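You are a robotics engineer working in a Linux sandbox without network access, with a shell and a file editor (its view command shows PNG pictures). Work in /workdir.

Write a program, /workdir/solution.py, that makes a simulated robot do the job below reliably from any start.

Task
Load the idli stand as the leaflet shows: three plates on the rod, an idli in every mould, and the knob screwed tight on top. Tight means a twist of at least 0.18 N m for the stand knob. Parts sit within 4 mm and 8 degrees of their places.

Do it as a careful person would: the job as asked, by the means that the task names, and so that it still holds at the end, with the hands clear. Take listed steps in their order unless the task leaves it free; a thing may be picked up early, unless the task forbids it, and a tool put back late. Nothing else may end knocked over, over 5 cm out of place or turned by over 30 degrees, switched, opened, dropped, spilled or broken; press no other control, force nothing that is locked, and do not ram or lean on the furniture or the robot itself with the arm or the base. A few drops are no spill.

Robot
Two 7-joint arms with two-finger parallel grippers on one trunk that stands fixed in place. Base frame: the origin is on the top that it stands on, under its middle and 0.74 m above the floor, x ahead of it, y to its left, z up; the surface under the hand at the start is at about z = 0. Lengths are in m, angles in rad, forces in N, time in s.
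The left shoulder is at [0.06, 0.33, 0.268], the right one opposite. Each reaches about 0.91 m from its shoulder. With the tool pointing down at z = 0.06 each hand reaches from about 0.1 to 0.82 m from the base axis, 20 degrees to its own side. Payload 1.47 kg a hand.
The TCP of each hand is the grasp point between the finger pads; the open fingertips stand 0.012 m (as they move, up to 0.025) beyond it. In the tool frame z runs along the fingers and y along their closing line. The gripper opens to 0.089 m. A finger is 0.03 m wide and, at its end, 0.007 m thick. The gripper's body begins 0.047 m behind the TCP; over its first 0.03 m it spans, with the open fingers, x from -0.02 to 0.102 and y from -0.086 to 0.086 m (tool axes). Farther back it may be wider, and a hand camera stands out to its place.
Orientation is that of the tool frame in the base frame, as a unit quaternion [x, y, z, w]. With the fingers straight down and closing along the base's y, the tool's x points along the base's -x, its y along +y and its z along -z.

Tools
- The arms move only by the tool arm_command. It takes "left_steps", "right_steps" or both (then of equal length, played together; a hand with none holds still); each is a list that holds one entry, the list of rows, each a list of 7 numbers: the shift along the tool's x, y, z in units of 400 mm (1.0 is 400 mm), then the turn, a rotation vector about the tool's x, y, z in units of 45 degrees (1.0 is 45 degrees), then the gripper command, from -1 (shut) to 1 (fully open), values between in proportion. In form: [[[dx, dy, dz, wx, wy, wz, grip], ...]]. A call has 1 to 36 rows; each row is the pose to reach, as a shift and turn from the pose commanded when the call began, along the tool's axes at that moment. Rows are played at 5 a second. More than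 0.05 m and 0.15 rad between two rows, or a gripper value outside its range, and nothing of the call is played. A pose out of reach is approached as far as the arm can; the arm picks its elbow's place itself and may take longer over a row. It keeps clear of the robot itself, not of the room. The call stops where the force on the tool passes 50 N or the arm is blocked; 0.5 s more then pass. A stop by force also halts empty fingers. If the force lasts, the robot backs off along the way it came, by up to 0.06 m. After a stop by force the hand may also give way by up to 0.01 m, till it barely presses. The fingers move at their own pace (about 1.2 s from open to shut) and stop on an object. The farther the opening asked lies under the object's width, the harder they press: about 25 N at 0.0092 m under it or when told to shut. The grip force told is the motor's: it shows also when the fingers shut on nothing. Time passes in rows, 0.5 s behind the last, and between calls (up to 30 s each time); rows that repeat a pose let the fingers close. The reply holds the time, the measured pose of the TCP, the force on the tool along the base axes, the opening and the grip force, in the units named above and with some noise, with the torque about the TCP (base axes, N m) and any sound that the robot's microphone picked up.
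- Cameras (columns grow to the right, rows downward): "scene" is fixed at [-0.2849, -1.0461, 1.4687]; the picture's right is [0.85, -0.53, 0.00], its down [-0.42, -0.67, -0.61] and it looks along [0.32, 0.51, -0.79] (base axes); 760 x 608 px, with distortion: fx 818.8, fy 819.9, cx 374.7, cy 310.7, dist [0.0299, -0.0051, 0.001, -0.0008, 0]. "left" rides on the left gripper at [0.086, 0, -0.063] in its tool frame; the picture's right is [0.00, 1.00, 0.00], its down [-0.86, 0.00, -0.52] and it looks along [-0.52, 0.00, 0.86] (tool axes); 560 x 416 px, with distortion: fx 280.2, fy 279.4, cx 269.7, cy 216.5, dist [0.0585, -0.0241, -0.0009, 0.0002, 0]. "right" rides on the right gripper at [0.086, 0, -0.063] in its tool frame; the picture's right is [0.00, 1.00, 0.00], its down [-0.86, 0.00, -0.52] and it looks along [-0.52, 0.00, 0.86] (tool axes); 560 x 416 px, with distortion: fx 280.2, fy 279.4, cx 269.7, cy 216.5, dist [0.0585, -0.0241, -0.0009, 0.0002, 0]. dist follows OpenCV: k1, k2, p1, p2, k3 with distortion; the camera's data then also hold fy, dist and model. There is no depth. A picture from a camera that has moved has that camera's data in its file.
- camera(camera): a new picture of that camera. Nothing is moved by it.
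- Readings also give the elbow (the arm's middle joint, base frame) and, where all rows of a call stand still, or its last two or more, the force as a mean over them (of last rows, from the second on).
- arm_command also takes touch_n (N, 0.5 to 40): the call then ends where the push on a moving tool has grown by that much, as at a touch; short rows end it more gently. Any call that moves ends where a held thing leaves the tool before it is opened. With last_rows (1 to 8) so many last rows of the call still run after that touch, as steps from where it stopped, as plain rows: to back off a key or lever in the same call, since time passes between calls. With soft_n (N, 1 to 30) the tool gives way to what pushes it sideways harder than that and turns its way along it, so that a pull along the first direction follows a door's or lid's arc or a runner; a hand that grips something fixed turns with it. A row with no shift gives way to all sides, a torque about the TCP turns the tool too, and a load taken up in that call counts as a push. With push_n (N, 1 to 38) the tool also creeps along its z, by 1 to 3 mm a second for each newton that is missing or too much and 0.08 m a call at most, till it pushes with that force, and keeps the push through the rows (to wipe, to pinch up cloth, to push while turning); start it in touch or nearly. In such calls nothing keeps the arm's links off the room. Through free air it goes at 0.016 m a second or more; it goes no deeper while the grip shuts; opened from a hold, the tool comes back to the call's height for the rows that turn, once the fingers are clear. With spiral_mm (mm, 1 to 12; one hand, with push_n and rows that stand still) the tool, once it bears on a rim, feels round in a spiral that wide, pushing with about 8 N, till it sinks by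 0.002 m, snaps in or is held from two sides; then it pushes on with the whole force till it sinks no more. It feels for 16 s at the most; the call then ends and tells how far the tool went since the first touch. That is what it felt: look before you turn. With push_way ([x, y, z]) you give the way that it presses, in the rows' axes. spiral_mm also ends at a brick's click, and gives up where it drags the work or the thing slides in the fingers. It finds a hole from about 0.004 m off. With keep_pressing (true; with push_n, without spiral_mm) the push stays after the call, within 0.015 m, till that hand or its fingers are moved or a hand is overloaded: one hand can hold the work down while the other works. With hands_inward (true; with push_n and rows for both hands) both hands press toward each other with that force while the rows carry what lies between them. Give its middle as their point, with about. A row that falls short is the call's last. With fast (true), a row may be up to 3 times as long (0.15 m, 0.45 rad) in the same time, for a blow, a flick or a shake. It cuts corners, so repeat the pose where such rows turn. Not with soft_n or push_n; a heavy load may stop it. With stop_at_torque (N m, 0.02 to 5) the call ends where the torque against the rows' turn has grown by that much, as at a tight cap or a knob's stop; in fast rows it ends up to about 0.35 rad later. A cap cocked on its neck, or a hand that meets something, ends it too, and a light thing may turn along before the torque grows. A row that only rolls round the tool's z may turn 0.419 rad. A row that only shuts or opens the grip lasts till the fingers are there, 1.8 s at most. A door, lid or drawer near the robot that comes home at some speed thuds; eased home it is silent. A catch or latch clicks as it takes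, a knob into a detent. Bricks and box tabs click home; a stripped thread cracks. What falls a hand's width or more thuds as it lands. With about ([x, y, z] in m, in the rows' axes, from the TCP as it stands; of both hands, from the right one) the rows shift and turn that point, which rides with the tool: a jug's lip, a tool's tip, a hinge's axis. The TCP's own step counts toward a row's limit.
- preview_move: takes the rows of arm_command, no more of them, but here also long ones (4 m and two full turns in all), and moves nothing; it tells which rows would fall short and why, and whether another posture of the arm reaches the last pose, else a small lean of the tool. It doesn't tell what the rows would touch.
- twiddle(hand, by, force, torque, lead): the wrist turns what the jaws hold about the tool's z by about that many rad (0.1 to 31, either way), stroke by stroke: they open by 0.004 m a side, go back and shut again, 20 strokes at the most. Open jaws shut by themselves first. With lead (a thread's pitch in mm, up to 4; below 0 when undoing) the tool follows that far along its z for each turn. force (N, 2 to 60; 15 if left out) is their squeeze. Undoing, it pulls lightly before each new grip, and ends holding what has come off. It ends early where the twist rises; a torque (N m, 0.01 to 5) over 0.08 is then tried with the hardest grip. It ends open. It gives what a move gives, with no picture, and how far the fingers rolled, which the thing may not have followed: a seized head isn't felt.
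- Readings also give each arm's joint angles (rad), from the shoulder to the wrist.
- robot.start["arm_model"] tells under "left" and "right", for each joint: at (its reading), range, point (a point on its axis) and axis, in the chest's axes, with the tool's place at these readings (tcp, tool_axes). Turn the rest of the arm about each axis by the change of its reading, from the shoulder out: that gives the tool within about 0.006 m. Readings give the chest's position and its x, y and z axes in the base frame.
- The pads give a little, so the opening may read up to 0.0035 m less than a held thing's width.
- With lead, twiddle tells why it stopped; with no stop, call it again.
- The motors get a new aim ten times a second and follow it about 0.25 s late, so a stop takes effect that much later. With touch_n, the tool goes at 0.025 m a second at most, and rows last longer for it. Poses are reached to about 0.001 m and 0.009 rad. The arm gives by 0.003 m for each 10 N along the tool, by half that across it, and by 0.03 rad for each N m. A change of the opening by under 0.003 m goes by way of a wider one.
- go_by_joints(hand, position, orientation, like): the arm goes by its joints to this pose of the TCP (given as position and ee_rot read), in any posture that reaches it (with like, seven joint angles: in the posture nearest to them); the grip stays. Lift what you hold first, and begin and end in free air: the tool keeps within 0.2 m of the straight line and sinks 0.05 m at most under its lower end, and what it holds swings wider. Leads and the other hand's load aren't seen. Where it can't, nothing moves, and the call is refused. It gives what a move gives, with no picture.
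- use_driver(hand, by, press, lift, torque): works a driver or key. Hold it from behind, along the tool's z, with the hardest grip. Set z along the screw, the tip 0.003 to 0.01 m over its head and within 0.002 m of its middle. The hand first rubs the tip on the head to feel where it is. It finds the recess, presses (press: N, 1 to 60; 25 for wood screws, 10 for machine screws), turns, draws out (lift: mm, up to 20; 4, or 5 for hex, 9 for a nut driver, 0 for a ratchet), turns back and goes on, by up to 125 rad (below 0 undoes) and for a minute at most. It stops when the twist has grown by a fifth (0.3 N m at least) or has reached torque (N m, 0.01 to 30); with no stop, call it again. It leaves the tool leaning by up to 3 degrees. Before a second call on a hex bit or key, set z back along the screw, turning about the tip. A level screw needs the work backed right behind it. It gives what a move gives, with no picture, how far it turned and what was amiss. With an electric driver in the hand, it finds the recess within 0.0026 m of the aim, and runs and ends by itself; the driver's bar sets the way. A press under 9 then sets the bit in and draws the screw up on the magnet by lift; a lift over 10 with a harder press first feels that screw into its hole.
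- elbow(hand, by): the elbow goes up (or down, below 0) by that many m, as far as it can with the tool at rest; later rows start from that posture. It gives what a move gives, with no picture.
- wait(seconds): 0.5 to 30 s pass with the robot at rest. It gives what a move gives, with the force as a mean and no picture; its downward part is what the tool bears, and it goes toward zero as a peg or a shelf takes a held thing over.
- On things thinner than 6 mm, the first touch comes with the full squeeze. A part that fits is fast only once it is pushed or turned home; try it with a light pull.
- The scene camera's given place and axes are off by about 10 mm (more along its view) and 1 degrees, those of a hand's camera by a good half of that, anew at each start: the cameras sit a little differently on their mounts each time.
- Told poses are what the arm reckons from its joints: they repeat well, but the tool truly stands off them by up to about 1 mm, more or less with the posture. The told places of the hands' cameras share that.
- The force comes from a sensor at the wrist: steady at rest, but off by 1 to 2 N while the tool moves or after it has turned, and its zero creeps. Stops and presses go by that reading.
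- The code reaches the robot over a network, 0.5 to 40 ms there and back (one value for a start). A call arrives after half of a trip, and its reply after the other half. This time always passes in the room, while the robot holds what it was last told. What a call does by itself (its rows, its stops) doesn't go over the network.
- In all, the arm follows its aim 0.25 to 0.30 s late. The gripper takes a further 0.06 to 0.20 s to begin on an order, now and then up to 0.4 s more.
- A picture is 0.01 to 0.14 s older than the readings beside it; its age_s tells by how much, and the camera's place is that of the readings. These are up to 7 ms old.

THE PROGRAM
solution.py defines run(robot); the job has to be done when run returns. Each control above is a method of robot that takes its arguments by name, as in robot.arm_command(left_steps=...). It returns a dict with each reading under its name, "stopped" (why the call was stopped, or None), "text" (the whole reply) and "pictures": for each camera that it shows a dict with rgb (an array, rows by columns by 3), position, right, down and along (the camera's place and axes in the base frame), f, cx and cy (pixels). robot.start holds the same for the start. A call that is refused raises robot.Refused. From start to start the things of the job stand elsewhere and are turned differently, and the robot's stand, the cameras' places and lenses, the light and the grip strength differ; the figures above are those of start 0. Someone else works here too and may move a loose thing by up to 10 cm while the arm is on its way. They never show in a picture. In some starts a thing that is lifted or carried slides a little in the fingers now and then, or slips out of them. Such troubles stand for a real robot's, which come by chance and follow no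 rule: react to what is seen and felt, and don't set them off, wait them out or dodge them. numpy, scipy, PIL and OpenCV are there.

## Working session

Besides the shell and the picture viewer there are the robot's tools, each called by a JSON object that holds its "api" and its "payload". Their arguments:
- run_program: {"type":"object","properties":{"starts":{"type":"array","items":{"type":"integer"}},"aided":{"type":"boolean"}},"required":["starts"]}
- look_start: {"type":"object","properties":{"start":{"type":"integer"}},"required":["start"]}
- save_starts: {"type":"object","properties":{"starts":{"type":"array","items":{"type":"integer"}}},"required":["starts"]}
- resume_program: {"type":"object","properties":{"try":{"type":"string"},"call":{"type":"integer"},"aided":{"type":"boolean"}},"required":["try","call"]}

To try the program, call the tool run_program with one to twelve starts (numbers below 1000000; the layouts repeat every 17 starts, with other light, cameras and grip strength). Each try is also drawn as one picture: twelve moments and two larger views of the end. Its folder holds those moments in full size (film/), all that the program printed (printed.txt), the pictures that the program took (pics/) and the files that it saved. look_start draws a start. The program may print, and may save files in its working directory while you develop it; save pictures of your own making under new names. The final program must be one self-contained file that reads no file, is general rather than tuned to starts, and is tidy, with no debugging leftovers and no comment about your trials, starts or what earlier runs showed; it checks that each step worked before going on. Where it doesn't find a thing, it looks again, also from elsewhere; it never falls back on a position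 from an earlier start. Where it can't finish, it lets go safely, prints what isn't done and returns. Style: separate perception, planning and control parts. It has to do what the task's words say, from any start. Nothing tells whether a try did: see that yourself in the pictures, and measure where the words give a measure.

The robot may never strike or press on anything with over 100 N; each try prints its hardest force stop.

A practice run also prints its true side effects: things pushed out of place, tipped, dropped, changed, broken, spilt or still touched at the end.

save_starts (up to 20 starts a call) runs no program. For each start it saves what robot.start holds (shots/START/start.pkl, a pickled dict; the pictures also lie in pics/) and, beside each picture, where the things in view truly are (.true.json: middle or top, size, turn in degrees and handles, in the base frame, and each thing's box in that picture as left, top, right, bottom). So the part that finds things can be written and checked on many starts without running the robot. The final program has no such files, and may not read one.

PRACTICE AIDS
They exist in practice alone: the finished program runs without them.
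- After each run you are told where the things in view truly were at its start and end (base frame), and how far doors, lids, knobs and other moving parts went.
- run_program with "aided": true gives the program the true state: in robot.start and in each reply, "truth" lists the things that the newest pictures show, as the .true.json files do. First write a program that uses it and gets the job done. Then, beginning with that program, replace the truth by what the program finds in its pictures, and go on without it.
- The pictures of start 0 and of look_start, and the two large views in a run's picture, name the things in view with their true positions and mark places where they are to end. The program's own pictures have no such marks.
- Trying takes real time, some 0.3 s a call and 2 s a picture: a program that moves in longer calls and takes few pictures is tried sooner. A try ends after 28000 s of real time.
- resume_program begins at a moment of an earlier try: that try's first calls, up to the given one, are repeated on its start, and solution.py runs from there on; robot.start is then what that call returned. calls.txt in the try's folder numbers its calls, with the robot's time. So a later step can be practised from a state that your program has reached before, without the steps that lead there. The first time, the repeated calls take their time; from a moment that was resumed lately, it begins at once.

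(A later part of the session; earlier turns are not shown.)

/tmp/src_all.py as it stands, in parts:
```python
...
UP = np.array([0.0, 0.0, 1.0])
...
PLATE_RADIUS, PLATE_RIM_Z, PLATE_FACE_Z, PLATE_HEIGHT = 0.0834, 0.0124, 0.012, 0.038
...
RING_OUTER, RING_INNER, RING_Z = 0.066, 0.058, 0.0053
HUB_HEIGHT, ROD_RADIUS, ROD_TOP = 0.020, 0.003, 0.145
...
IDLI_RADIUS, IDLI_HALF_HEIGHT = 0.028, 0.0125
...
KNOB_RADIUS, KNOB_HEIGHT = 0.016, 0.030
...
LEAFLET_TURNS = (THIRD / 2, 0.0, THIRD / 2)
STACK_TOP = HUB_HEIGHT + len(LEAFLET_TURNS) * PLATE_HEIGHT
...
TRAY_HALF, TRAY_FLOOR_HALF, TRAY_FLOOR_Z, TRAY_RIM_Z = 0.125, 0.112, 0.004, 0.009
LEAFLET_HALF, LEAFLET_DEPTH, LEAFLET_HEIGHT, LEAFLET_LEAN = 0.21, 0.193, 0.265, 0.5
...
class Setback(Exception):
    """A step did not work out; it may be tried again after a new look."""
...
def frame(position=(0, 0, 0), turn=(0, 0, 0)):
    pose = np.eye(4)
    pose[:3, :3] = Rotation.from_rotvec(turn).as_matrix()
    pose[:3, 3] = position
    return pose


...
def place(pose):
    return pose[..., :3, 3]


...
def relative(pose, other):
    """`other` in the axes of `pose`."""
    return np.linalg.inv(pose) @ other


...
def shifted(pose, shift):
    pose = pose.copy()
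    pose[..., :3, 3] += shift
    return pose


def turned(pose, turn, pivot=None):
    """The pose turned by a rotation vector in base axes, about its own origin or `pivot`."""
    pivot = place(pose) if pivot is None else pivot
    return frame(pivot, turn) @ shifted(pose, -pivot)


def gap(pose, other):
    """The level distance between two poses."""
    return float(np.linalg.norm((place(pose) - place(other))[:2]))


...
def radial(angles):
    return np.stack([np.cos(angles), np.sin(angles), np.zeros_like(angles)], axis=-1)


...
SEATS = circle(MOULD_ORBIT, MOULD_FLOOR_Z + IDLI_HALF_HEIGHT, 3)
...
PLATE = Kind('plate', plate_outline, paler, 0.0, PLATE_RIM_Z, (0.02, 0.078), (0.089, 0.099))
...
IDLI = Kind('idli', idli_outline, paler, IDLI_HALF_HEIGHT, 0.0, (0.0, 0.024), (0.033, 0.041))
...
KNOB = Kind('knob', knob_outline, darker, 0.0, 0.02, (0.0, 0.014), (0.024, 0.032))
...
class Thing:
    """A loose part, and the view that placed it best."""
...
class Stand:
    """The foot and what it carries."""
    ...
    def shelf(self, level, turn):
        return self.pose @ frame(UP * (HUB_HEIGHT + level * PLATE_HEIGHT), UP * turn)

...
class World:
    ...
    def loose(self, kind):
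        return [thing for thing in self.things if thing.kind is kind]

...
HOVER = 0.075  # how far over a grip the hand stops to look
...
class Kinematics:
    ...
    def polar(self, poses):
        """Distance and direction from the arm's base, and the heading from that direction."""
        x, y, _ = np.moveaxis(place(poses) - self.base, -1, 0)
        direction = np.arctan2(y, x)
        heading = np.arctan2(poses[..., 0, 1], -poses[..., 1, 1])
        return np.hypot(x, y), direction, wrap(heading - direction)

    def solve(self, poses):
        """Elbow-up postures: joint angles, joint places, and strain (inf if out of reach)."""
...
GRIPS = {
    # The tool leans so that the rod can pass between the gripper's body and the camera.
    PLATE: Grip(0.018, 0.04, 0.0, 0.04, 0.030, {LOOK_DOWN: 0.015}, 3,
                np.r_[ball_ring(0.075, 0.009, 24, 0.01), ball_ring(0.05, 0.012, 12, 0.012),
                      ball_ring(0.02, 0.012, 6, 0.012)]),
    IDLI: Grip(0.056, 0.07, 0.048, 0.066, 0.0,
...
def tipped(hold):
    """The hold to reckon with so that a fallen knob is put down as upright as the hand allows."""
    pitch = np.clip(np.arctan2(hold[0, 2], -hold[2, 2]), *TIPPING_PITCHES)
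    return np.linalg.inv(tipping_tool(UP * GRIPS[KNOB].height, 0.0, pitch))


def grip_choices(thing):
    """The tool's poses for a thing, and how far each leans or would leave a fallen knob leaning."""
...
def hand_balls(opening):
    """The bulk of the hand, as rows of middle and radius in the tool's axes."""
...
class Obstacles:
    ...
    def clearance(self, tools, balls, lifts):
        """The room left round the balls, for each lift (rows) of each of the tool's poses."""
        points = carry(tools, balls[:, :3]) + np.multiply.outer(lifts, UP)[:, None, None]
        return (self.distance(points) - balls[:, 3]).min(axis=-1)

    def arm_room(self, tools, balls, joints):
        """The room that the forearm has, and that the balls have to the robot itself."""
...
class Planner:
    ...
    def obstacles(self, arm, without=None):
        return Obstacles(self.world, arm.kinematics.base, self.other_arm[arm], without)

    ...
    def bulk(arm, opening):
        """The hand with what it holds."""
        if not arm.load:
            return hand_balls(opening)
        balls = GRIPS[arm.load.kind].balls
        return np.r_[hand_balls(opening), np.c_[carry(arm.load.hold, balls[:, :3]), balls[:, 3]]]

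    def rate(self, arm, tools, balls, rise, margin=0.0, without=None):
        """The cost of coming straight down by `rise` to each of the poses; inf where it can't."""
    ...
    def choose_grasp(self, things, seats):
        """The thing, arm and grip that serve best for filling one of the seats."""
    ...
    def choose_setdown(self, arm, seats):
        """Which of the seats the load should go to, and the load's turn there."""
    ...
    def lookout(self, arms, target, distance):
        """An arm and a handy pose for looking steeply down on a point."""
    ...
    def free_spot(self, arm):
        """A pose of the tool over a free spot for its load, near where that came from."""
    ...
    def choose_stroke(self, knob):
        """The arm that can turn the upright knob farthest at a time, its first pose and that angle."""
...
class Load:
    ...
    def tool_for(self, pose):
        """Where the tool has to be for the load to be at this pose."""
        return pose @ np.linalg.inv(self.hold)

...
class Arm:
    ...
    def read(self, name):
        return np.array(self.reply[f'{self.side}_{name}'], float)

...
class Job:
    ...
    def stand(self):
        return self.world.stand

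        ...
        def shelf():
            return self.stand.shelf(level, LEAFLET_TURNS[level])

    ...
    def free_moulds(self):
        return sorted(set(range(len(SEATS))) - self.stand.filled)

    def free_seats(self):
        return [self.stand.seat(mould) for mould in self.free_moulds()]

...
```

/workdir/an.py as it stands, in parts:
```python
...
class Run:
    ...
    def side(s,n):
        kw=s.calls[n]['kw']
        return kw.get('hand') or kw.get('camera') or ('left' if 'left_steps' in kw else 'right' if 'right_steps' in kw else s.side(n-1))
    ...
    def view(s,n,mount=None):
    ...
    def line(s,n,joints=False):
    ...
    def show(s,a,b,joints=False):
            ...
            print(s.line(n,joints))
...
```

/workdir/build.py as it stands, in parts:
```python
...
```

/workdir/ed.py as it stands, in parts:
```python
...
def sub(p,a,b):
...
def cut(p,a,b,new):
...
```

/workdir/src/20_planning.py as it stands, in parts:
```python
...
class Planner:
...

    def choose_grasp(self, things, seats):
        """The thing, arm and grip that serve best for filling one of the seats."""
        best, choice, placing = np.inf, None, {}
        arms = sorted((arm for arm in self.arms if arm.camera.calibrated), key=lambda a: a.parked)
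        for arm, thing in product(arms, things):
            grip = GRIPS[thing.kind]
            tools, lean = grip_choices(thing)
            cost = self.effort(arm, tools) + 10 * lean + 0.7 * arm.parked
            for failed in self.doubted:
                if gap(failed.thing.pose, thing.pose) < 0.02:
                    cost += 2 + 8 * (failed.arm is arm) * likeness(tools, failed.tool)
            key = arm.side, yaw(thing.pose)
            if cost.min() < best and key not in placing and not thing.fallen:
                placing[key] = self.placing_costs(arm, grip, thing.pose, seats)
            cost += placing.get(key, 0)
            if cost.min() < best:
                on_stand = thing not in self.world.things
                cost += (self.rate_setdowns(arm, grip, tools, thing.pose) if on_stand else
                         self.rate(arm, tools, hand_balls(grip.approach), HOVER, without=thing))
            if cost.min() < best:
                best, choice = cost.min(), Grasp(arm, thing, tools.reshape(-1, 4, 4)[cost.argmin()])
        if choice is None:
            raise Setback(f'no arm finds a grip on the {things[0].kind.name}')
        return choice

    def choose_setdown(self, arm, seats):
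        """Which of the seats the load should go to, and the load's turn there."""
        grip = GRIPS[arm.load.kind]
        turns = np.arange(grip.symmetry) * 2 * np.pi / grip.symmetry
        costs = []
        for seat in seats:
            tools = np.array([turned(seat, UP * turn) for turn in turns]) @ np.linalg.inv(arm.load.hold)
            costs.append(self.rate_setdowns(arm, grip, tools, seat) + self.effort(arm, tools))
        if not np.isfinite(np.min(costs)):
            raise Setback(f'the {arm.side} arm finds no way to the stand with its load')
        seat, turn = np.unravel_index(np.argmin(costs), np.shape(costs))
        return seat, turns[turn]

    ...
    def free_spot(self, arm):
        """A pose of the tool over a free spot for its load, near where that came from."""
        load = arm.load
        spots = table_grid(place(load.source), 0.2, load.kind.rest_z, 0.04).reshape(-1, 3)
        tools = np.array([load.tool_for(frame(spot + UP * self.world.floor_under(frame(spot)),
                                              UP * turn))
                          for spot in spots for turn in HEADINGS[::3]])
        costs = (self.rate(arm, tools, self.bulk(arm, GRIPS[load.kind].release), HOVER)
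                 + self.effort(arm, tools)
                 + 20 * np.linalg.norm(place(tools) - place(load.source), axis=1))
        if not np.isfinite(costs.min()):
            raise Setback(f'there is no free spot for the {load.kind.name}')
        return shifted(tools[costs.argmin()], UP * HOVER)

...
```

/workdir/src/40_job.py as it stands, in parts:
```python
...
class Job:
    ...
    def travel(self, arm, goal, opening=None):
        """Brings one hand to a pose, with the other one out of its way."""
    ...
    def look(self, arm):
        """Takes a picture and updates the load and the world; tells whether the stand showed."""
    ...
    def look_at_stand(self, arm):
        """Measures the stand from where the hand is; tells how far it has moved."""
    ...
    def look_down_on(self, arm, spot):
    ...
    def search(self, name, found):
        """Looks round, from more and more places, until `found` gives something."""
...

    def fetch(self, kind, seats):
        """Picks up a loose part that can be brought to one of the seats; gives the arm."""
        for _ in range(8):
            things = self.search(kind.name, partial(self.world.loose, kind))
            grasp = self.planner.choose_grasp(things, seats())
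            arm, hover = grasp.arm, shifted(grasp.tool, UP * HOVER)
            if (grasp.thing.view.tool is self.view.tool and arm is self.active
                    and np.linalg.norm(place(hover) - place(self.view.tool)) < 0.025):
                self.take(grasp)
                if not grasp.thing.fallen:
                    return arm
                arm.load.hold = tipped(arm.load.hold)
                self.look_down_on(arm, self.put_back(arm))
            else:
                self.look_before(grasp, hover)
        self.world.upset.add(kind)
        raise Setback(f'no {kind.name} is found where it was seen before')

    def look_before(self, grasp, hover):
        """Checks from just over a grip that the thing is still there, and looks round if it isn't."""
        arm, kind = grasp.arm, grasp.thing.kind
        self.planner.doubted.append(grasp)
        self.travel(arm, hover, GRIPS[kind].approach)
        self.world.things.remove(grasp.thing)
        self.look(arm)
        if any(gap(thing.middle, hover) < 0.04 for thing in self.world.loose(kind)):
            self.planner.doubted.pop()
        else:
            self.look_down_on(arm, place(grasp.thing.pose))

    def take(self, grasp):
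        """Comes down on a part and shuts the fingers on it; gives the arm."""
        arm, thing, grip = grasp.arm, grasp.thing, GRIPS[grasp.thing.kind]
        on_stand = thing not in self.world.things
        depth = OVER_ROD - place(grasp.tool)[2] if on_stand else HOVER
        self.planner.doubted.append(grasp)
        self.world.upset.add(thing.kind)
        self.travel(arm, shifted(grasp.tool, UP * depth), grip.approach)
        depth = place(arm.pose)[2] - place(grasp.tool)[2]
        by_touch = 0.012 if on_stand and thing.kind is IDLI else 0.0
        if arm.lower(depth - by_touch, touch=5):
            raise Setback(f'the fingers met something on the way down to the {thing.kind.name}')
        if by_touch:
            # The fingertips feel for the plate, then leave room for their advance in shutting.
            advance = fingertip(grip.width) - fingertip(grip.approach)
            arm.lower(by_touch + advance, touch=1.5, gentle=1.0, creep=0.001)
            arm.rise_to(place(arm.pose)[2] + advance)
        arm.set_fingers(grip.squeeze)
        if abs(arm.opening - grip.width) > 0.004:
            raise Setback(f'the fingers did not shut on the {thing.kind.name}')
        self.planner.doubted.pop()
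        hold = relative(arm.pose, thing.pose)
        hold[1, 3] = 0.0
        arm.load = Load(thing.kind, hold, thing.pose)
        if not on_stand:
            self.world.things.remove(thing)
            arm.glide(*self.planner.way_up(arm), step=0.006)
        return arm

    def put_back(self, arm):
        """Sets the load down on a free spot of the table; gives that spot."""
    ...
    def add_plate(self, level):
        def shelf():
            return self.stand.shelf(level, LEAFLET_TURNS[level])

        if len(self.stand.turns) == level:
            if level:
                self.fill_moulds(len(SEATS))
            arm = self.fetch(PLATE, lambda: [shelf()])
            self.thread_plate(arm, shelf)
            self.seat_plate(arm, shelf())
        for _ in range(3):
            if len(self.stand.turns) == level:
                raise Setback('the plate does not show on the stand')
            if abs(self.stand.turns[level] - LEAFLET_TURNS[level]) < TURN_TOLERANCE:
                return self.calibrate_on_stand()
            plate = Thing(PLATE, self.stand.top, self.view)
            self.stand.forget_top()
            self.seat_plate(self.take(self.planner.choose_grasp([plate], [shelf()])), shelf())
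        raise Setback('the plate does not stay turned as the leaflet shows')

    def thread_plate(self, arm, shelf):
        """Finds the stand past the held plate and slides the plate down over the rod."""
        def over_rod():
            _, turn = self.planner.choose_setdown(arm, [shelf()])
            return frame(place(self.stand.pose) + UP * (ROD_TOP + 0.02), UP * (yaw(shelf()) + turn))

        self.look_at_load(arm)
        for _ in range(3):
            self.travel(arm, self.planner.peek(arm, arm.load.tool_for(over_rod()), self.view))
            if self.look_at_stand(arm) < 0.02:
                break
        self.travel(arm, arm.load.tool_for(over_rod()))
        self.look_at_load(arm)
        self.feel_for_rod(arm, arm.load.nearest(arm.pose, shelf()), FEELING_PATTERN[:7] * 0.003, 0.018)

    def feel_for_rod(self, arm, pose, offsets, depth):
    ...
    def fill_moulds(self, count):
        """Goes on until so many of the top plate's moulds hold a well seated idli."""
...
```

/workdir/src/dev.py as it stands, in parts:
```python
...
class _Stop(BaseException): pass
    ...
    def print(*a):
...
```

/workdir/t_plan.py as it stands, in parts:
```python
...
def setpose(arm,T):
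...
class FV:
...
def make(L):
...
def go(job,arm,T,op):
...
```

```bash
cd /workdir; cat > /tmp/a.py <<'E'
from an import *
R=Run('026_start148')
prev=None
for n in range(1,R.N+1):
    th=[(round(p[0,3],3),round(p[1,3],3),round(d,4)) for k,p,d in R.calls[n]['state']['things'] if k=='idli' and np.hypot(p[0,3]-.286,p[1,3]+.307)<.04]
    s=R.calls[n]['state']['stand']; sp=None if not s else tuple(s[0][:2,3].round(2))
    cur=(bool(th),sp)
    if cur!=prev: print(n,th,sp,R.line(n-1) if n>1 else '')
    prev=cur
R.show(244,292)
E
python3 -c "import sys; sys.path.insert(0,'.'); exec(open('/tmp/a.py').read())"
```

```text
1 [] None 
7 [(np.float64(0.292), np.float64(-0.305), np.float64(0.0214))] None 6 R look/look_at_load PIC
10 [(np.float64(0.289), np.float64(-0.305), np.float64(0.0231))] (np.float64(0.35), np.float64(-0.13)) 9 R look/look_at_load PIC
26 [(np.float64(0.287), np.float64(-0.306), np.float64(0.0223))] (np.float64(0.31), np.float64(-0.18)) 25 R look/look_at_load PIC
30 [(np.float64(0.287), np.float64(-0.306), np.float64(0.0223))] (np.float64(0.3), np.float64(-0.19)) 29 R look/look_at_load PIC
35 [(np.float64(0.286), np.float64(-0.308), np.float64(0.0027))] (np.float64(0.31), np.float64(-0.19)) 34 R look/look_at_load PIC
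62 [(np.float64(0.286), np.float64(-0.307), np.float64(0.003))] (np.float64(0.3), np.float64(-0.19)) 61 R seat_plate/inspect PIC
69 [(np.float64(0.286), np.float64(-0.307), np.float64(0.003))] (np.float64(0.31), np.float64(-0.19)) 68 L look/look_at_load PIC
73 [(np.float64(0.286), np.float64(-0.307), np.float64(0.003))] (np.float64(0.3), np.float64(-0.18)) 72 L look/look_at_load PIC
75 [(np.float64(0.286), np.float64(-0.307), np.float64(0.003))] (np.float64(0.3), np.float64(-0.19)) 74 L look/look_at_load PIC
101 [(np.float64(0.286), np.float64(-0.308), np.float64(0.0027))] (np.float64(0.31), np.float64(-0.19)) 100 R seat_idli/inspect PIC
110 [(np.float64(0.286), np.float64(-0.307), np.float64(0.0014))] (np.float64(0.3), np.float64(-0.19)) 109 R look/look_at_load PIC
127 [(np.float64(0.286), np.float64(-0.307), np.float64(0.0014))] (np.float64(0.31), np.float64(-0.19)) 126 R look/look_at_load PIC
137 [(np.float64(0.286), np.float64(-0.307), np.float64(0.0014))] (np.float64(0.3), np.float64(-0.19)) 136 R seat_idli/inspect PIC
146 [(np.float64(0.286), np.float64(-0.307), np.float64(0.0014))] (np.float64(0.31), np.float64(-0.19)) 145 R look/look_at_load PIC
257 [] (np.float64(0.31), np.float64(-0.19)) 256 R look_before/travel t478 p287.9,-309.9,107.0 h-60/11 o69.6 F-0,-0,0 Mz-0.01
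258 [(np.float64(0.286), np.float64(-0.307), np.float64(0.0009))] (np.float64(0.31), np.float64(-0.19)) 257 R look/look_at_load PIC
259 [] (np.float64(0.31), np.float64(-0.19)) 258 R empty_hand/rise_to t481 p288.3,-310.4,215.2 h-60/11 o69.6 F-0,-0,-0 Mz-0.02
261 [(np.float64(0.286), np.float64(-0.308), np.float64(0.0027))] (np.float64(0.31), np.float64(-0.19)) 260 R look/look_at_load PIC
276 [] (np.float64(0.31), np.float64(-0.19)) 275 L recover/inspect PIC
285 [(np.float64(0.286), np.float64(-0.308), np.float64(0.0027))] (np.float64(0.31), np.float64(-0.19)) 284 R look/look_at_load PIC
292 [] (np.float64(0.31), np.float64(-0.19)) 291 R recover/inspect PIC
294 [(np.float64(0.286), np.float64(-0.307), np.float64(0.0027))] (np.float64(0.3), np.float64(-0.19)) 293 R look/look_at_load PIC
297 [(np.float64(0.286), np.float64(-0.307), np.float64(0.0027))] (np.float64(0.31), np.float64(-0.19)) 296 R look/look_at_load PIC
308 [] (np.float64(0.31), np.float64(-0.19)) 307 L recover/inspect PIC
318 [(np.float64(0.286), np.float64(-0.308), np.float64(0.0027))] (np.float64(0.31), np.float64(-0.19)) 317 R look/look_at_load PIC
327 [] (np.float64(0.31), np.float64(-0.19)) 326 R travel/raise_elbow t622 p288.0,-308.6,105.9 h-60/11 o69.6 F-0,-0,-0 Mz-0.02
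328 [(np.float64(0.286), np.float64(-0.307), np.float64(0.0008))] (np.float64(0.31), np.float64(-0.19)) 327 R look/look_at_load PIC
329 [] (np.float64(0.31), np.float64(-0.19)) 328 R empty_hand/rise_to t625 p287.8,-309.1,216.1 h-60/11 o69.6 F-0,-0,-0 Mz-0.02
331 [(np.float64(0.286), np.float64(-0.308), np.float64(0.0027))] (np.float64(0.31), np.float64(-0.19)) 330 R look/look_at_load PIC
346 [] (np.float64(0.31), np.float64(-0.19)) 345 R look_before/travel t668 p288.4,-308.3,107.2 h-60/12 o69.6 F-0,0,-0 Mz-0.02
347 [(np.float64(0.286), np.float64(-0.307), np.float64(0.0009))] (np.float64(0.31), np.float64(-0.19)) 346 R look/look_at_load PIC
244 R take/set_fingers t458 p139.4,-467.1,28.9 h-60/22 o55.6 F-0,-0,0 Mz-0.01
245 R fetch/take t460 p139.4,-466.7,69.3 h-60/22 o55.6 F0,0,-1 Mz0.00
246 R seat_idli/travel t464 p278.6,-217.3,194.6 h30/22 o55.6 F0,0,-0 Mz0.01
247 R look/look_at_load PIC
248 R fill_moulds/seat_idli t466 p279.6,-218.1,148.0 h30/22 o55.6 F0,0,-0 Mz0.01
249 R seat_idli/look_at_load PIC
250 R seat_idli/settle t467 p278.9,-217.0,139.6 h31/22 o55.6 F0,0,-0 Mz0.01
251 R seat_idli/lower t469 p279.6,-217.1,133.7 h31/22 o55.6 F-0,-0,0 Mz0.00 STOP touch
252 R release/set_fingers t470 p279.6,-217.2,133.6 h31/22 o65.6 F-0,0,-0 Mz0.01
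253 R seat_idli/rise_to t471 p279.1,-217.3,194.8 h31/22 o65.6 F-0,0,-0 Mz0.00
254 R inspect/travel t474 p269.8,-222.8,281.9 h45/-26 o88.4 F-0,-0,0 Mz-0.01
255 R seat_idli/inspect PIC
256 R look_before/travel t478 p287.9,-309.9,107.0 h-60/11 o69.6 F-0,-0,0 Mz-0.01
257 R look/look_at_load PIC
   >> idli 2 of plate 3: no arm finds a grip on the idli
258 R empty_hand/rise_to t481 p288.3,-310.4,215.2 h-60/11 o69.6 F-0,-0,-0 Mz-0.02
259 R survey/travel t484 p480.3,-330.3,399.5 h-0/-26 o88.4 F0,-0,0 Mz-0.01
260 R look/look_at_load PIC
261 R survey/travel t487 p323.3,-29.2,401.1 h49/-18 o88.4 F-0,-0,0 Mz-0.01
262 R travel/raise_elbow t488 p324.4,-29.3,400.5 h49/-17 o88.4 F-0,0,0 Mz-0.01
263 R look/look_at_load PIC
264 R survey/travel t493 p337.8,-617.0,401.0 h-46/-17 o88.4 F0,0,0 Mz-0.01
265 R look/look_at_load PIC
266 R park/travel t495 p283.2,-720.5,379.8 h-60/-3 o88.4 F-0,0,0 Mz0.00
267 L survey/travel t498 p479.7,329.6,400.1 h-0/-26 o88.8 F1,-1,-0 Mz0.05
268 L look/look_at_load PIC
269 L survey/travel t502 p323.2,29.4,399.5 h-49/-17 o88.8 F1,-0,0 Mz0.00
270 L travel/raise_elbow t503 p323.5,29.7,399.4 h-49/-17 o88.8 F1,-0,-0 Mz0.00
271 L look/look_at_load PIC
272 L survey/travel t508 p339.8,617.5,399.3 h46/-17 o88.8 F2,-1,0 Mz0.09
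273 L look/look_at_load PIC
274 L inspect/travel t515 p278.5,-142.8,233.4 h-60/-26 o88.8 F1,-0,0 Mz-0.04
275 L recover/inspect PIC
   >> idli 2 of plate 3: no arm finds a grip on the idli
276 L survey/travel t520 p481.2,330.5,400.6 h-0/-26 o88.8 F2,-0,0 Mz0.04
277 L look/look_at_load PIC
278 L survey/travel t524 p322.8,29.4,399.0 h-49/-17 o88.8 F1,-1,0 Mz0.01
279 L look/look_at_load PIC
280 L survey/travel t528 p337.3,617.2,400.5 h46/-17 o88.8 F1,-1,-0 Mz0.08
281 L look/look_at_load PIC
282 L park/travel t530 p284.4,720.0,379.5 h60/-3 o88.8 F2,-1,0 Mz0.04
283 R survey/travel t534 p481.4,-329.9,401.1 h0/-26 o88.4 F-0,0,0 Mz0.00
284 R look/look_at_load PIC
285 R survey/travel t537 p323.4,-29.1,399.9 h49/-17 o88.4 F-0,-0,0 Mz-0.01
286 R look/look_at_load PIC
287 R survey/travel t542 p338.1,-617.3,401.8 h-46/-17 o88.4 F-0,0,0 Mz-0.01
288 R look/look_at_load PIC
289 R inspect/travel t547 p294.2,-235.1,230.9 h75/-26 o88.4 F-0,-0,0 Mz-0.03
290 R travel/raise_elbow t548 p294.5,-235.4,231.0 h75/-26 o88.4 F-0,0,0 Mz-0.05
291 R recover/inspect PIC
   >> idli 2 of plate 3: no arm finds a grip on the idli
292 R survey/travel t552 p480.4,-329.5,399.9 h-0/-26 o88.4 F-0,0,0 Mz-0.01
```

```bash
cd /workdir; cat > t_mc.py <<'E'
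"""python3 t_mc.py first last [what]: planner on layouts with one thing moved"""
import os; os.environ['OMP_NUM_THREADS']=os.environ['OPENBLAS_NUM_THREADS']='1'
from t_plan import *
RAD={PLATE:PLATE_RADIUS,IDLI:IDLI_RADIUS,KNOB:KNOB_RADIUS}
def disturb(job,rng,what):
    w=job.world; obj=w.stand if what=='stand' else rng.choice(w.loose({'plate':PLATE,'idli':IDLI,'knob':KNOB}[what])); r=RING_OUTER if what=='stand' else RAD[obj.kind]
    for _ in range(400):
        P=shifted(obj.pose,rng.uniform(.04,.1)*radial(rng.uniform(0,7))); p=place(P)
        ok=all(gap(P,t.pose)>r+RAD[t.kind]+.01 for t in w.things if t is not obj) and (what=='stand' or gap(P,w.stand.pose)>r+RING_OUTER+.01)
        ok&=all(np.linalg.norm((p-a.kinematics.base)[:2])>r+.075 for a in job.arms) and np.linalg.norm(p[:2])>r+.095
        if w.tray is not None: ok&=np.linalg.norm(np.maximum(np.abs(place(relative(w.tray,P))[:2])-TRAY_HALF,0))>r+.01
        if w.leaflet is not None:
            l=place(relative(w.leaflet,P)); ok&=np.hypot(max(-l[0],0),max(abs(l[1])-LEAFLET_HALF,0))>r+.01
        if ok:
            if what=='idli': P[2,3]=.0125
            obj.pose=P; return p
def play(job):
    w=job.world; pl=job.planner; st=w.stand; out=[]
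    def lift(g):
        arm=g.arm; gr=GRIPS[g.thing.kind]; go(job,arm,shifted(g.tool,UP*HOVER),gr.approach)
        arm.load=Load(g.thing.kind,relative(g.tool,g.thing.pose),g.thing.pose); w.things.remove(g.thing); setpose(arm,shifted(g.tool,UP*.04)); return arm,gr
    def cycle(kind,seats):
        if not w.loose(kind): return 0
        arm,gr=lift(pl.choose_grasp(w.loose(kind),seats))
        k,turn=pl.choose_setdown(arm,seats); hv=arm.load.tool_for(turned(seats[k],UP*turn)); hv[2,3]=.21
        go(job,arm,hv,gr.width); arm.load=None; out.append(kind.name[0]+arm.side[0].upper())
        go(job,*pl.lookout(job.arms,place(st.top)+UP*.03,.2),.089); return k
    try:
        for lv in range(3):
            while hasattr(pl,'hemmed_in') and (H:=pl.hemmed_in()):
                g=pl.choose_grasp(H,[]); arm,gr=lift(g); T=pl.free_spot(arm); go(job,arm,T,gr.width); out.append(f'[{g.thing.kind.name} {gap(g.thing.pose,st.pose)*1e3:.0f}>{gap(T,st.pose)*1e3:.0f}]')
                w.things.append(Thing(g.thing.kind,shifted(T,-UP*HOVER)@arm.load.hold,FV())); arm.load=None
                if len(out)>30: raise Setback('endless')
            cycle(PLATE,[st.shelf(lv,LEAFLET_TURNS[lv])]); st.turns.append(LEAFLET_TURNS[lv]); st.filled=set()
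            for i in range(3): st.filled.add(job.free_moulds()[cycle(IDLI,job.free_seats())])
        cycle(KNOB,[frame(place(st.pose)+UP*ROD_TOP)]); a,_,k=pl.choose_stroke(frame(place(st.pose)+UP*(STACK_TOP+.005))); out.append(a.side+' %.1f'%k)
    except Setback as e: out.append('SETBACK '+str(e)+' '+str([(t.kind.name[0],int(gap(t.pose,st.pose)*1e3)) for t in w.things if gap(t.pose,st.pose)<.2]))
    return out
if __name__=='__main__':
    what=sys.argv[3] if len(sys.argv)>3 else 'stand'
    for n in (range(int(sys.argv[1]),int(sys.argv[2])) if ',' not in sys.argv[1] else map(int,sys.argv[1].strip(',').split(','))):
        job=make(n%17); p=disturb(job,np.random.default_rng(n),what)
        if p is not None: print(n,n%17,p[:2].round(3),' '.join(play(job)),flush=True)
E
(timeout 570 python3 t_mc.py 0 51 > /tmp/mc1.txt 2>&1 &) ; timeout 570 python3 t_mc.py 51 102 > /tmp/mc2.txt 2>&1; sleep 5; cat /tmp/mc1.txt /tmp/mc2.txt | wc -l; grep -h -v ' 4.6$' /tmp/mc1.txt /tmp/mc2.txt
```

```text
101
4 4 [0.16 0.16] pL iL iL iL pL iR iR SETBACK no arm finds a grip on the idli [('i', 105), ('i', 104)]
9 9 [ 0.29 -0.05] pL iL iR iR pR iR iR iR pR iR iR iR SETBACK no arm finds a grip on the knob [('k', 92)]
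23 6 [ 0.2  -0.09] pL iL iL iR pR iR iR iL pL iR iR SETBACK no arm finds a grip on the idli [('i', 135)]
24 7 [ 0.2  -0.24] pR iR iR iR pR iR iR SETBACK no arm finds a grip on the idli []
27 10 [ 0.31 -0.  ] pL iL iL iR pL iR iR iR pR iR iR iR SETBACK no arm finds a grip on the knob [('p', 182), ('k', 95)]
51 0 [ 0.21 -0.04] pL iR iR iL pL iR iR iR pR iR iR SETBACK no arm finds a grip on the idli [('i', 106)]
62 11 [0.16 0.23] pL iR iL iL pL iL iL SETBACK no arm finds a grip on the idli []
69 1 [ 0.22 -0.16] pL iL iR SETBACK no arm finds a grip on the idli [('i', 162), ('i', 104)]
74 6 [ 0.22 -0.09] pL iL iR iR pR iR iR iL pL iR iR SETBACK no arm finds a grip on the idli [('i', 140)]
76 8 [ 0.32 -0.01] pL iL iL iR pR iR iL iR pR iR iR iR SETBACK no arm finds a grip on the knob [('k', 95)]
77 9 [ 0.18 -0.05] pL iL iR iR pR iR iR iR pL iL iR SETBACK no arm finds a grip on the idli [('i', 142)]
96 11 [0.12 0.13] pL iR iR SETBACK no arm finds a grip on the idli [('i', 177)]
```

```bash
cd /workdir; cat > /tmp/a.py <<'E'
import glob,pickle,numpy as np
tot=0
for d in sorted(glob.glob('runs/*/events.pkl')):
    try: ev=pickle.load(open(d,'rb'))
    except Exception as e: continue
    last=None; n=0; has=False
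    for e in ev:
        if not isinstance(e,dict) or e.get('fn')=='print': continue
        n+=1
        for t in (e.get('reply') or {}).get('truth',[]) or []:
            if t['name']=='idli stand foot':
                c=np.array(t['centre']); has=True
                if last is not None and np.linalg.norm(c-last)>.02: print(d.split('/')[1],n,last[:2].round(3),c[:2].round(3),round(np.linalg.norm(c-last),3))
                last=c
    tot+=has and n>80
print(tot)
E
python3 /tmp/a.py
```

```text
016_start102 242 [ 0.27  -0.014] [ 0.274 -0.063] 0.049
021_start0 67 [ 0.268 -0.02 ] [ 0.291 -0.005] 0.027
026_start148 22 [ 0.35  -0.135] [ 0.306 -0.186] 0.067
56
```

```bash
cd /workdir; cat > /tmp/e.py <<'E'
from ed import *
sub(L,'''            if cost.min() < best and key not in placing and not thing.fallen:
''','''            if cost.min() < best and seats and key not in placing and not thing.fallen:
''')
sub(L,'''        """The thing, arm and grip that serve best for filling one of the seats."""
''','''        """The thing, arm and grip that serve best, for filling one of the seats if any are given."""
''')
sub(L,'''    def choose_grasp(self, things, seats):
''','''    def choose_grasp(self, things, seats=()):
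''')
sub(L,'''    def choose_setdown(self, arm, seats):
''','''    def foreseen(self, things, margin):
        """A planner for these things round the stand as it will be once it is full."""
        planner = copy.copy(self)
        planner.world = world = copy.copy(self.world)
        world.things, world.stand = things, Stand(world.stand.pose, margin)
        world.stand.turns, world.stand.filled = list(LEAFLET_TURNS), set(range(len(SEATS)))
        return planner

    def choose_clearing(self):
        """A grasp on a part that the full stand would leave no room to grip; None if there is none."""
        later = self.foreseen([], 0.004)
        for thing in self.world.things:
            if thing.kind is not PLATE and gap(thing.pose, self.world.stand.pose) < 0.22:
                tools, balls = grip_choices(thing)[0], hand_balls(GRIPS[thing.kind].approach)
                if all(np.isinf(later.rate(arm, tools, balls, HOVER)).all() for arm in self.arms):
                    with suppress(Setback):
                        return self.choose_grasp([thing])
        return None

    def choose_setdown(self, arm, seats):
''')
sub(L,'''        costs = (self.rate(arm, tools, self.bulk(arm, GRIPS[load.kind].release), HOVER)
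''','''        later = self.foreseen(self.world.things, 0.015)
        costs = (later.rate(arm, tools, self.bulk(arm, GRIPS[load.kind].approach), HOVER)
''')
cut(J,'''    def fetch(self, kind, seats):''','''    def take(self, grasp):''','''    def fetch(self, kind, seats):
        """Picks up a loose part that can be brought to one of the seats; gives the arm."""
        for _ in range(8):
            things = self.search(kind.name, partial(self.world.loose, kind))
            grasp = self.planner.choose_grasp(things, seats())
            if self.confirm(grasp):
                if not grasp.thing.fallen:
                    return self.take(grasp)
                self.set_aside(grasp)
        self.world.upset.add(kind)
        raise Setback(f'no {kind.name} is found where it was seen before')

    def make_room(self):
        """Moves away the parts that the stand would hem in as it grows."""
        for _ in range(9):
            grasp = self.planner.choose_clearing()
            if grasp is None:
                return
            if self.confirm(grasp):
                self.set_aside(grasp)

    def set_aside(self, grasp):
        """Moves a part to a free spot, and sets it upright there if it has fallen over."""
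        arm = self.take(grasp)
        if grasp.thing.fallen:
            arm.load.hold = tipped(arm.load.hold)
        self.look_down_on(arm, self.put_back(arm))

    def confirm(self, grasp):
        """Tells whether the newest picture shows the thing from just over the grip.

        If not, it takes such a picture, and looks round if the thing is no longer there.
        """
        arm, kind, hover = grasp.arm, grasp.thing.kind, shifted(grasp.tool, UP * HOVER)
        if (grasp.thing.view.tool is self.view.tool and arm is self.active
                and np.linalg.norm(place(hover) - place(self.view.tool)) < 0.025):
            return True
        self.planner.doubted.append(grasp)
        self.travel(arm, hover, GRIPS[kind].approach)
        self.world.things.remove(grasp.thing)
        self.look(arm)
        if any(gap(thing.middle, hover) < 0.04 for thing in self.world.loose(kind)):
            self.planner.doubted.pop()
        else:
            self.look_down_on(arm, place(grasp.thing.pose))
        return False

''')
sub(J,'''                self.fill_moulds(len(SEATS))
            arm = self.fetch(PLATE''','''                self.fill_moulds(len(SEATS))
            self.make_room()
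            arm = self.fetch(PLATE''')
sub(J,'''            if self.look_at_stand(arm) < 0.02:
                break
        self.travel(arm, arm.load.tool_for(over_rod()))
''','''            if self.look_at_stand(arm) < 0.02:
                break
            if self.planner.choose_clearing():
                raise Setback('the stand has been moved up to a loose part')
        self.travel(arm, arm.load.tool_for(over_rod()))
''')
E
cat ed.py; PYTHONPATH=. python3 /tmp/e.py; grep -n "def take" -B3 -A2 src/40_job.py; python3 - <<'E'
s=open('/workdir/t_mc.py').read()
s=s.replace("""while hasattr(pl,'hemmed_in') and (H:=pl.hemmed_in()):
                g=pl.choose_grasp(H,[]); arm""","""while (g:=pl.choose_clearing()):
                arm""")
s=s.replace("if p is not None: print","if what=='none': p=place(job.stand.pose)\n        if p is not None: print").replace("p=disturb(job,np.random.default_rng(n),what)","p=None if what=='none' else disturb(job,np.random.default_rng(n),what)")
open('/workdir/t_mc.py','w').write(s)
E
cat t_common.py; python3 build.py dev; (python3 t_mc.py 0 17 none > /tmp/mc1.txt 2>&1 &) ; python3 t_mc.py 4,9,23,24,27,51,62,69,74,76,77,96 0; sleep 40; cat /tmp/mc1.txt
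```

```text
H,P,L,C,J,D=[f'/workdir/src/{n}.py' for n in ('00_head','10_perception','20_planning','30_control','40_job','dev')]
def sub(p,a,b):
    s=open(p).read(); assert s.count(a)>=1,(p,a); open(p,'w').write(s.replace(a,b))
def cut(p,a,b,new):
    s=open(p).read(); i=s.index(a); j=s.index(b,i); open(p,'w').write(s[:i]+new+s[j:])
256-            self.look_down_on(arm, place(grasp.thing.pose))
257-        return False
258-
259:    def take(self, grasp):
260-        """Comes down on a part and shuts the fingers on it; gives the arm."""
261-        arm, thing, grip = grasp.arm, grasp.thing, GRIPS[grasp.thing.kind]
import pickle,glob,numpy as np,cv2,time,sys,os
from vu import grid
np.set_printoptions(precision=2,suppress=True,linewidth=200)
def load_src(*names):
    return '\n'.join(open(f).read() for f in sorted(glob.glob('/workdir/src/[0-9]*.py')) if not names or os.path.basename(f)[:2] in names)
exec(compile(load_src(),'/tmp/src_all.py','exec')); open('/tmp/src_all.py','w').write(load_src())
RC=Rotation.from_matrix(np.array([[0,1,0],[-0.856,0,-0.517],[-0.517,0,0.856]]).T).as_matrix()
def old_view(path,cam=None,opening=None):
    d=pickle.load(open(path,'rb')); h,p=list(d['pictures'].items())[0]
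    if 'reading' in d:
        r=d['reading']; tool=frame(r[h+'_position'],Rotation.from_quat(r[h+'_ee_rot']).as_rotvec()); opening=r[h+'_opening']
    else:
        R=np.array([p['right'],p['down'],p['along']]).T@RC.T; tool=frame(p['position']-R@CAMERA_PLACE,Rotation.from_matrix(R).as_rotvec())
    v=View(p,tool,opening,cam or Camera()); v.truth=d.get('truth',[]); return v
def draw(v,items=(),scale=1,mask=True):
    im=v.rgb.copy()
    if mask: im[...,2]+=50*(1-v.seen)
    im=cv2.resize(np.clip(im,0,255).astype(np.uint8),None,fx=scale,fy=scale,interpolation=cv2.INTER_CUBIC)
    for kind,f,*txt in items:
        pose=f.pose if isinstance(f,Fit) else f
        pts,_=kind.outline(place(relative(pose,v.pose))); uv=(v.project(carry(pose,pts))+.5)*scale-.5
        for u in uv: cv2.circle(im,tuple(int(round(x)) for x in u),0 if scale==1 else 1,(255,0,0),-1)
        if isinstance(f,Fit):
            for u in f.vents[1]: cv2.circle(im,tuple(int(round((x+.5)*scale-.5)) for x in u),3*scale,(0,0,255),1)
            cv2.putText(im,f'{kind.name[0]} {f.in_view:.2f} {f.match:.2f}'+''.join(txt),tuple(int(x) for x in uv.mean(0)-[35,0]),0,0.4,(255,0,255))
    return im
2245 lines
4 4 [0.16 0.16] [idli 105>199] [idli 105>283] pL iL iL iL pL iR iR SETBACK no arm finds a grip on the idli []
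9 9 [ 0.29 -0.05] [knob 93>165] pR iR iR iR pR iR iR iR pL iR iR iR kR right 4.6
23 6 [ 0.2  -0.09] [idli 135>208] pR iR iR iR pL iR iR iL pL iR iR iR kR right 4.6
24 7 [ 0.2  -0.24] pR iR iR iR pR iR iR SETBACK no arm finds a grip on the idli []
27 10 [ 0.31 -0.  ] [knob 95>161] pL iL iL iR pL iR iR iR pR iR iR iR kR right 4.6
51 0 [ 0.21 -0.04] [idli 107>196] pL iR iR iL pL iR iR iR pR iR iR iR kR right 4.6
62 11 [0.16 0.23] pL iR iL iL pL iL iL SETBACK no arm finds a grip on the idli []
69 1 [ 0.22 -0.16] [idli 104>208] pR iR iR SETBACK no arm finds a grip on the idli [('i', 162)]
74 6 [ 0.22 -0.09] [idli 126>196] [idli 140>208] pR iR iL iR pL iR iR iR pR iR iR iR kR right 4.6
76 8 [ 0.32 -0.01] [knob 95>154] pR iR iR iL pL iL iR iR pL iR iR iR kR right 4.6
77 9 [ 0.18 -0.05] [idli 142>188] pR iR iR iR pL iL iR iR pR iR iR iR kR right 4.6
96 11 [0.12 0.13] pL iR iR SETBACK no arm finds a grip on the idli [('i', 177)]
0 0 [ 0.27 -0.02] pL iL iR iR pL iL iR iR pR iR iR iR kR right 4.6
1 1 [ 0.29 -0.17] pL iL iR iR pR iR iR iR pL iR iR iR kR right 4.6
2 2 [0.18 0.04] pL iL iL iR pR iR iR iR pL iR iR iR kR right 4.6
3 3 [0.34 0.06] pL iR iR iR pR iR iL iL pL iR iR iR kR right 4.6
4 4 [0.24 0.2 ] pL iR iR iL pL iL iR iL pL iL iL iL kL left 4.6
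5 5 [ 0.32 -0.02] pL iL iL iR pR iR iR iR pR iL iR iR kL left 4.6
6 6 [ 0.22 -0.01] pL iL iL iR pR iR iR iR pL iR iR iR kR right 4.6
7 7 [ 0.26 -0.26] pR iR iR iR pR iR iR iR pL iR iR iR kR right 4.6
8 8 [ 0.35 -0.04] pL iL iL iR pR iR iL iR pR iR iR iR kR right 4.6
9 9 [0.24 0.01] pL iL iR iR pR iR iR iR pL iR iR iR kR right 4.6
10 10 [ 0.34 -0.04] pL iL iL iR pL iR iR iR pR iR iR iR kR right 4.6
11 11 [0.2  0.15] pL iR iR iR pL iL iR iL pL iL iL iL kL left 4.6
12 12 [ 0.35 -0.14] pL iR iR iR pR iR iR iR pR iR iR iR kR right 4.6
13 13 [0.3  0.05] pL iL iR iL pL iR iR iR pL iL iL iL kL left 4.6
14 14 [ 0.23 -0.05] pL iL iR iR pR iR iR iR pR iR iR iR kR right 4.6
```

```bash
cd /workdir; cat > /tmp/a.py <<'E'
import sys; sys.argv=['x']
from t_mc import *
for n in (4,24,62,69,96):
    job=make(n%17); p=disturb(job,np.random.default_rng(n),'stand'); play(job); pl=job.planner; g=GRIPS[IDLI]
    print(n,p,len(job.stand.turns))
    for seat in job.free_seats():
        for arm in job.arms:
            tools=g.tools(seat).reshape(-1,4,4); rise=ROD_TOP+.04-place(seat)[2]
            _,J,c=arm.kinematics.solve(tools); _,J2,c2=arm.kinematics.solve(shifted(tools,UP*rise)); ok=np.isfinite(c+c2); ob=pl.obstacles(arm,job.stand); B=hand_balls(g.release)
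            cl=ob.clearance(tools,B,rise*np.linspace(0,1,9)).min(axis=0); ar=np.minimum(ob.arm_room(tools,B,J),ob.arm_room(shifted(tools,UP*rise),B,J2))
            print('  ',arm.side,place(seat),'r%.2f'%arm.kinematics.polar(seat)[0],'ik',ok.sum(),'clear',(ok&(cl>0)).sum(),'best armroom %.3f'%(ar[ok&(cl>0)].max() if (ok&(cl>0)).any() else np.nan),'best clear %.3f'%(cl[ok&(ar>0)].max() if (ok&(ar>0)).any() else np.nan))
E
python3 -c "import sys; sys.path.insert(0,'.'); exec(open('/tmp/a.py').read())"
```

```text
4 [0.16 0.16 0.  ] 2
   left [0.13 0.2  0.07] r0.15 ik 27 clear 0 best armroom nan best clear -0.007
   right [0.13 0.2  0.07] r0.53 ik 138 clear 57 best armroom -0.026 best clear -0.018
24 [ 0.2  -0.24  0.  ] 2
   left [ 0.16 -0.27  0.07] r0.61 ik 124 clear 50 best armroom -0.053 best clear nan
   right [ 0.16 -0.27  0.07] r0.12 ik 22 clear 0 best armroom nan best clear -0.010
62 [0.16 0.23 0.  ] 2
   left [0.12 0.26 0.07] r0.09 ik 8 clear 0 best armroom nan best clear -0.014
   right [0.12 0.26 0.07] r0.59 ik 132 clear 55 best armroom -0.080 best clear nan
69 [ 0.22 -0.16  0.  ] 1
   left [ 0.2  -0.21  0.04] r0.55 ik 138 clear 43 best armroom -0.009 best clear -0.011
   right [ 0.2  -0.21  0.04] r0.19 ik 46 clear 0 best armroom nan best clear -0.004
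96 [0.13 0.13 0.  ] 1
   left [0.13 0.17 0.04] r0.17 ik 36 clear 0 best armroom nan best clear -0.001
   right [0.13 0.17 0.04] r0.51 ik 139 clear 40 best armroom -0.030 best clear -0.011
```

```bash
cd /workdir; python3 build.py dev; (nohup sh -c 'python3 t_mc.py 0 51 plate > /tmp/mc_p.txt; python3 t_mc.py 0 51 knob > /tmp/mc_k.txt; python3 t_mc.py 0 102 idli > /tmp/mc_i.txt' >/dev/null 2>&1 &) ; python3 an.py 026_start145 300 384 | cut -c1-130 | head -90
```

```text
2245 lines
300 R feel_for_rod/settle t530 p235.5,5.7,180.1 h0/-0 o31.7 F0,-0,4 Mz-0.01
301 R feel_for_rod/settle t531 p235.2,5.9,180.1 h0/-0 o31.7 F1,0,6 Mz-0.01
302 R settle/_check_arrival t532 p235.1,5.9,180.1 h0/-0 o31.7 F1,0,6 Mz0.00
303 R feel_for_rod/settle t533 p235.1,5.7,180.1 h-0/-0 o31.7 F2,-1,10 Mz-0.01
304 R settle/_check_arrival t534 p234.9,5.8,180.1 h-0/-0 o31.7 F1,-1,10 Mz-0.01
305 R feel_for_rod/lower t535 p234.1,5.1,180.1 h-0/0 o31.7 F-0,-0,1 Mz0.00 STOP touch
306 R look/look_at_load PIC
307 R feel_for_rod/settle t536 p233.9,3.6,180.0 h0/0 o31.7 F-1,1,3 Mz0.01
308 R feel_for_rod/settle t537 p234.0,3.9,180.0 h0/0 o31.7 F-1,-2,6 Mz-0.01
309 R feel_for_rod/settle t538 p234.1,4.3,179.8 h0/-0 o31.7 F-2,-3,10 Mz-0.03
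310 R feel_for_rod/lower t539 p234.3,4.0,180.0 h0/-0 o31.7 F-0,-0,1 Mz0.01 STOP touch
311 R look/look_at_load PIC
312 R feel_for_rod/settle t540 p235.1,3.6,180.1 h0/0 o31.7 F-1,1,2 Mz0.00
313 R feel_for_rod/settle t541 p235.8,3.4,180.1 h-0/-0 o31.7 F-0,1,4 Mz0.02
314 R feel_for_rod/settle t541 p236.2,3.1,180.0 h0/0 o31.7 F-2,0,7 Mz0.00
315 R feel_for_rod/lower t543 p235.7,2.1,180.2 h0/0 o31.7 F0,-0,1 Mz0.00 STOP touch
316 R look/look_at_load PIC
317 R feel_for_rod/settle t544 p235.9,2.3,180.1 h0/0 o31.7 F-1,-1,4 Mz-0.01
318 R feel_for_rod/settle t545 p235.9,3.6,180.0 h0/-0 o31.7 F-1,-3,8 Mz-0.02
319 R feel_for_rod/settle t546 p236.2,3.9,180.0 h-0/0 o31.7 F-1,-3,9 Mz-0.02
320 R settle/_check_arrival t547 p236.3,4.1,180.0 h-0/0 o31.7 F-0,-2,9 Mz-0.01
321 R feel_for_rod/lower t548 p235.7,3.7,180.1 h-0/0 o31.7 F0,0,1 Mz0.00 STOP touch
322 R look/look_at_load PIC
323 R feel_for_rod/settle t550 p236.9,3.3,179.9 h0/0 o31.7 F-2,-1,4 Mz0.00
324 R feel_for_rod/settle t551 p238.5,4.7,178.9 h0/-0 o31.7 F1,-1,5 Mz0.00
325 R feel_for_rod/settle t551 p238.6,4.3,178.7 h-0/-0 o31.7 F3,-1,5 Mz0.00
326 R feel_for_rod/lower t553 p238.3,3.6,179.1 h-0/0 o31.7 F1,0,1 Mz0.00 STOP touch
327 R look/look_at_load PIC
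328 R feel_for_rod/settle t554 p236.5,4.5,179.4 h0/-0 o31.7 F3,-1,3 Mz-0.01
329 R feel_for_rod/settle t554 p236.5,4.9,179.4 h0/0 o31.7 F3,-2,6 Mz-0.02
330 R feel_for_rod/lower t556 p236.5,4.8,179.4 h0/0 o31.7 F3,-1,2 Mz-0.01 STOP touch
331 R look/look_at_load PIC
332 R feel_for_rod/settle t558 p235.1,6.3,179.4 h0/-0 o31.7 F3,-3,4 Mz-0.01
333 R feel_for_rod/settle t558 p234.7,7.1,179.6 h-0/0 o31.7 F4,-2,5 Mz0.00
334 R feel_for_rod/settle t559 p234.8,7.2,179.4 h0/-0 o31.7 F2,-4,8 Mz-0.01
335 R feel_for_rod/lower t560 p235.0,7.1,179.3 h0/0 o31.7 F2,0,2 Mz0.01 STOP touch
336 R feel_for_rod/rise_to t561 p234.4,6.9,179.5 h0/0 o31.7 F3,-0,1 Mz0.00
337 R look/look_at_load PIC
338 R feel_for_rod/settle t563 p231.3,9.5,180.0 h0/0 o31.7 F2,-1,5 Mz-0.01
339 R feel_for_rod/settle t564 p231.2,9.5,180.0 h0/-0 o31.7 F-0,-1,8 Mz-0.01
340 R settle/_check_arrival t565 p231.2,9.6,180.0 h0/-0 o31.7 F-0,-0,8 Mz-0.01
341 R feel_for_rod/settle t566 p231.3,9.9,179.9 h0/0 o31.7 F-2,-1,11 Mz-0.01
342 R feel_for_rod/lower t567 p230.8,8.8,180.0 h0/0 o31.7 F-0,1,2 Mz0.00 STOP touch
343 R look/look_at_load PIC
344 R feel_for_rod/settle t568 p230.2,9.5,180.1 h-0/0 o31.7 F1,0,2 Mz0.00
345 R feel_for_rod/settle t568 p230.0,9.7,180.0 h0/-0 o31.7 F0,-2,7 Mz-0.02
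346 R feel_for_rod/settle t569 p230.0,10.0,180.0 h0/0 o31.7 F2,-2,8 Mz-0.01
347 R feel_for_rod/lower t570 p229.2,9.7,180.2 h0/0 o31.7 F-0,-0,1 Mz0.00 STOP touch
348 R look/look_at_load PIC
349 R feel_for_rod/settle t571 p229.4,10.0,180.1 h-0/-0 o31.7 F0,0,0 Mz0.00
350 R feel_for_rod/settle t572 p229.6,8.7,181.0 h0/0 o31.7 F0,0,-0 Mz0.00
351 R feel_for_rod/settle t573 p231.6,8.7,181.4 h0/0 o31.7 F-0,0,-0 Mz0.00
352 R feel_for_rod/lower t574 p231.3,8.9,180.1 h0/0 o31.7 F-0,-0,0 Mz0.00 STOP touch
353 R feel_for_rod/rise_to t575 p231.3,8.8,180.9 h0/0 o31.7 F-0,-0,-0 Mz0.00
354 R look/look_at_load PIC
355 R feel_for_rod/settle t576 p229.9,8.4,181.6 h0/0 o31.7 F0,-0,0 Mz0.01
356 R feel_for_rod/settle t577 p230.2,8.3,180.4 h0/0 o31.7 F0,-0,0 Mz-0.01
357 R feel_for_rod/lower t578 p230.1,8.5,180.0 h0/0 o31.7 F-0,-0,0 Mz0.00 STOP touch
358 R feel_for_rod/rise_to t579 p230.2,8.6,180.0 h0/0 o31.7 F-0,-0,0 Mz0.00
359 R look/look_at_load PIC
360 R feel_for_rod/settle t580 p229.2,6.4,180.1 h-0/-0 o31.7 F0,0,0 Mz0.00
361 R feel_for_rod/settle t580 p229.3,6.6,180.1 h0/0 o31.7 F0,0,2 Mz0.00
362 R feel_for_rod/lower t582 p229.1,6.4,180.1 h0/0 o31.7 F-1,-1,2 Mz0.00 STOP touch
363 R look/look_at_load PIC
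364 R feel_for_rod/settle t583 p230.3,5.7,180.0 h0/0 o31.7 F-0,0,0 Mz0.00
365 R feel_for_rod/lower t584 p230.4,5.9,180.0 h0/0 o31.7 F-0,-0,1 Mz0.00 STOP touch
366 R look/look_at_load PIC
367 R feel_for_rod/settle t585 p231.0,5.4,180.0 h-0/-0 o31.7 F-0,0,0 Mz0.00
368 R feel_for_rod/settle t586 p232.4,5.3,180.0 h0/0 o31.7 F-0,-0,0 Mz0.00
369 R feel_for_rod/settle t586 p231.7,6.2,180.0 h0/0 o31.7 F0,0,0 Mz0.00
370 R feel_for_rod/lower t588 p231.6,6.2,180.0 h0/0 o31.7 F-0,-0,1 Mz0.00 STOP touch
371 R look/look_at_load PIC
372 R feel_for_rod/settle t590 p232.5,5.4,180.1 h-0/-0 o31.7 F0,-0,0 Mz0.00
373 R feel_for_rod/settle t590 p232.7,6.9,180.1 h0/0 o31.7 F0,0,0 Mz0.00
374 R feel_for_rod/settle t591 p232.7,5.6,180.1 h0/0 o31.7 F0,0,0 Mz0.00
375 R feel_for_rod/lower t592 p232.9,5.8,180.1 h0/0 o31.7 F0,0,1 Mz0.00 STOP touch
376 R look/look_at_load PIC
377 R feel_for_rod/settle t594 p233.3,7.2,179.5 h-0/0 o31.7 F0,-0,1 Mz0.00
378 R feel_for_rod/settle t594 p233.1,7.0,179.7 h0/0 o31.7 F2,0,3 Mz0.00
379 R feel_for_rod/lower t596 p232.4,5.8,176.1 h0/0 o31.7 F-0,-1,-6 Mz0.00 STOP touch
380 R feel_for_rod/rise_to t596 p232.8,6.6,182.2 h0/0 o31.7 F0,0,-0 Mz0.00
381 R rise_to/_check_arrival t598 p232.8,6.7,182.4 h0/0 o31.7 F0,-0,-0 Mz0.00
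382 R look/look_at_load PIC
   >> putting the knob on: the knob does not find the rod
383 R empty_hand/rise_to t599 p232.6,6.6,214.5 h0/0 o31.7 F0,0,-1 Mz-0.01
384 R put_back/travel t601 p374.3,-85.5,107.9 h-30/0 o31.7 F-0,0,-0 Mz-0.01
```

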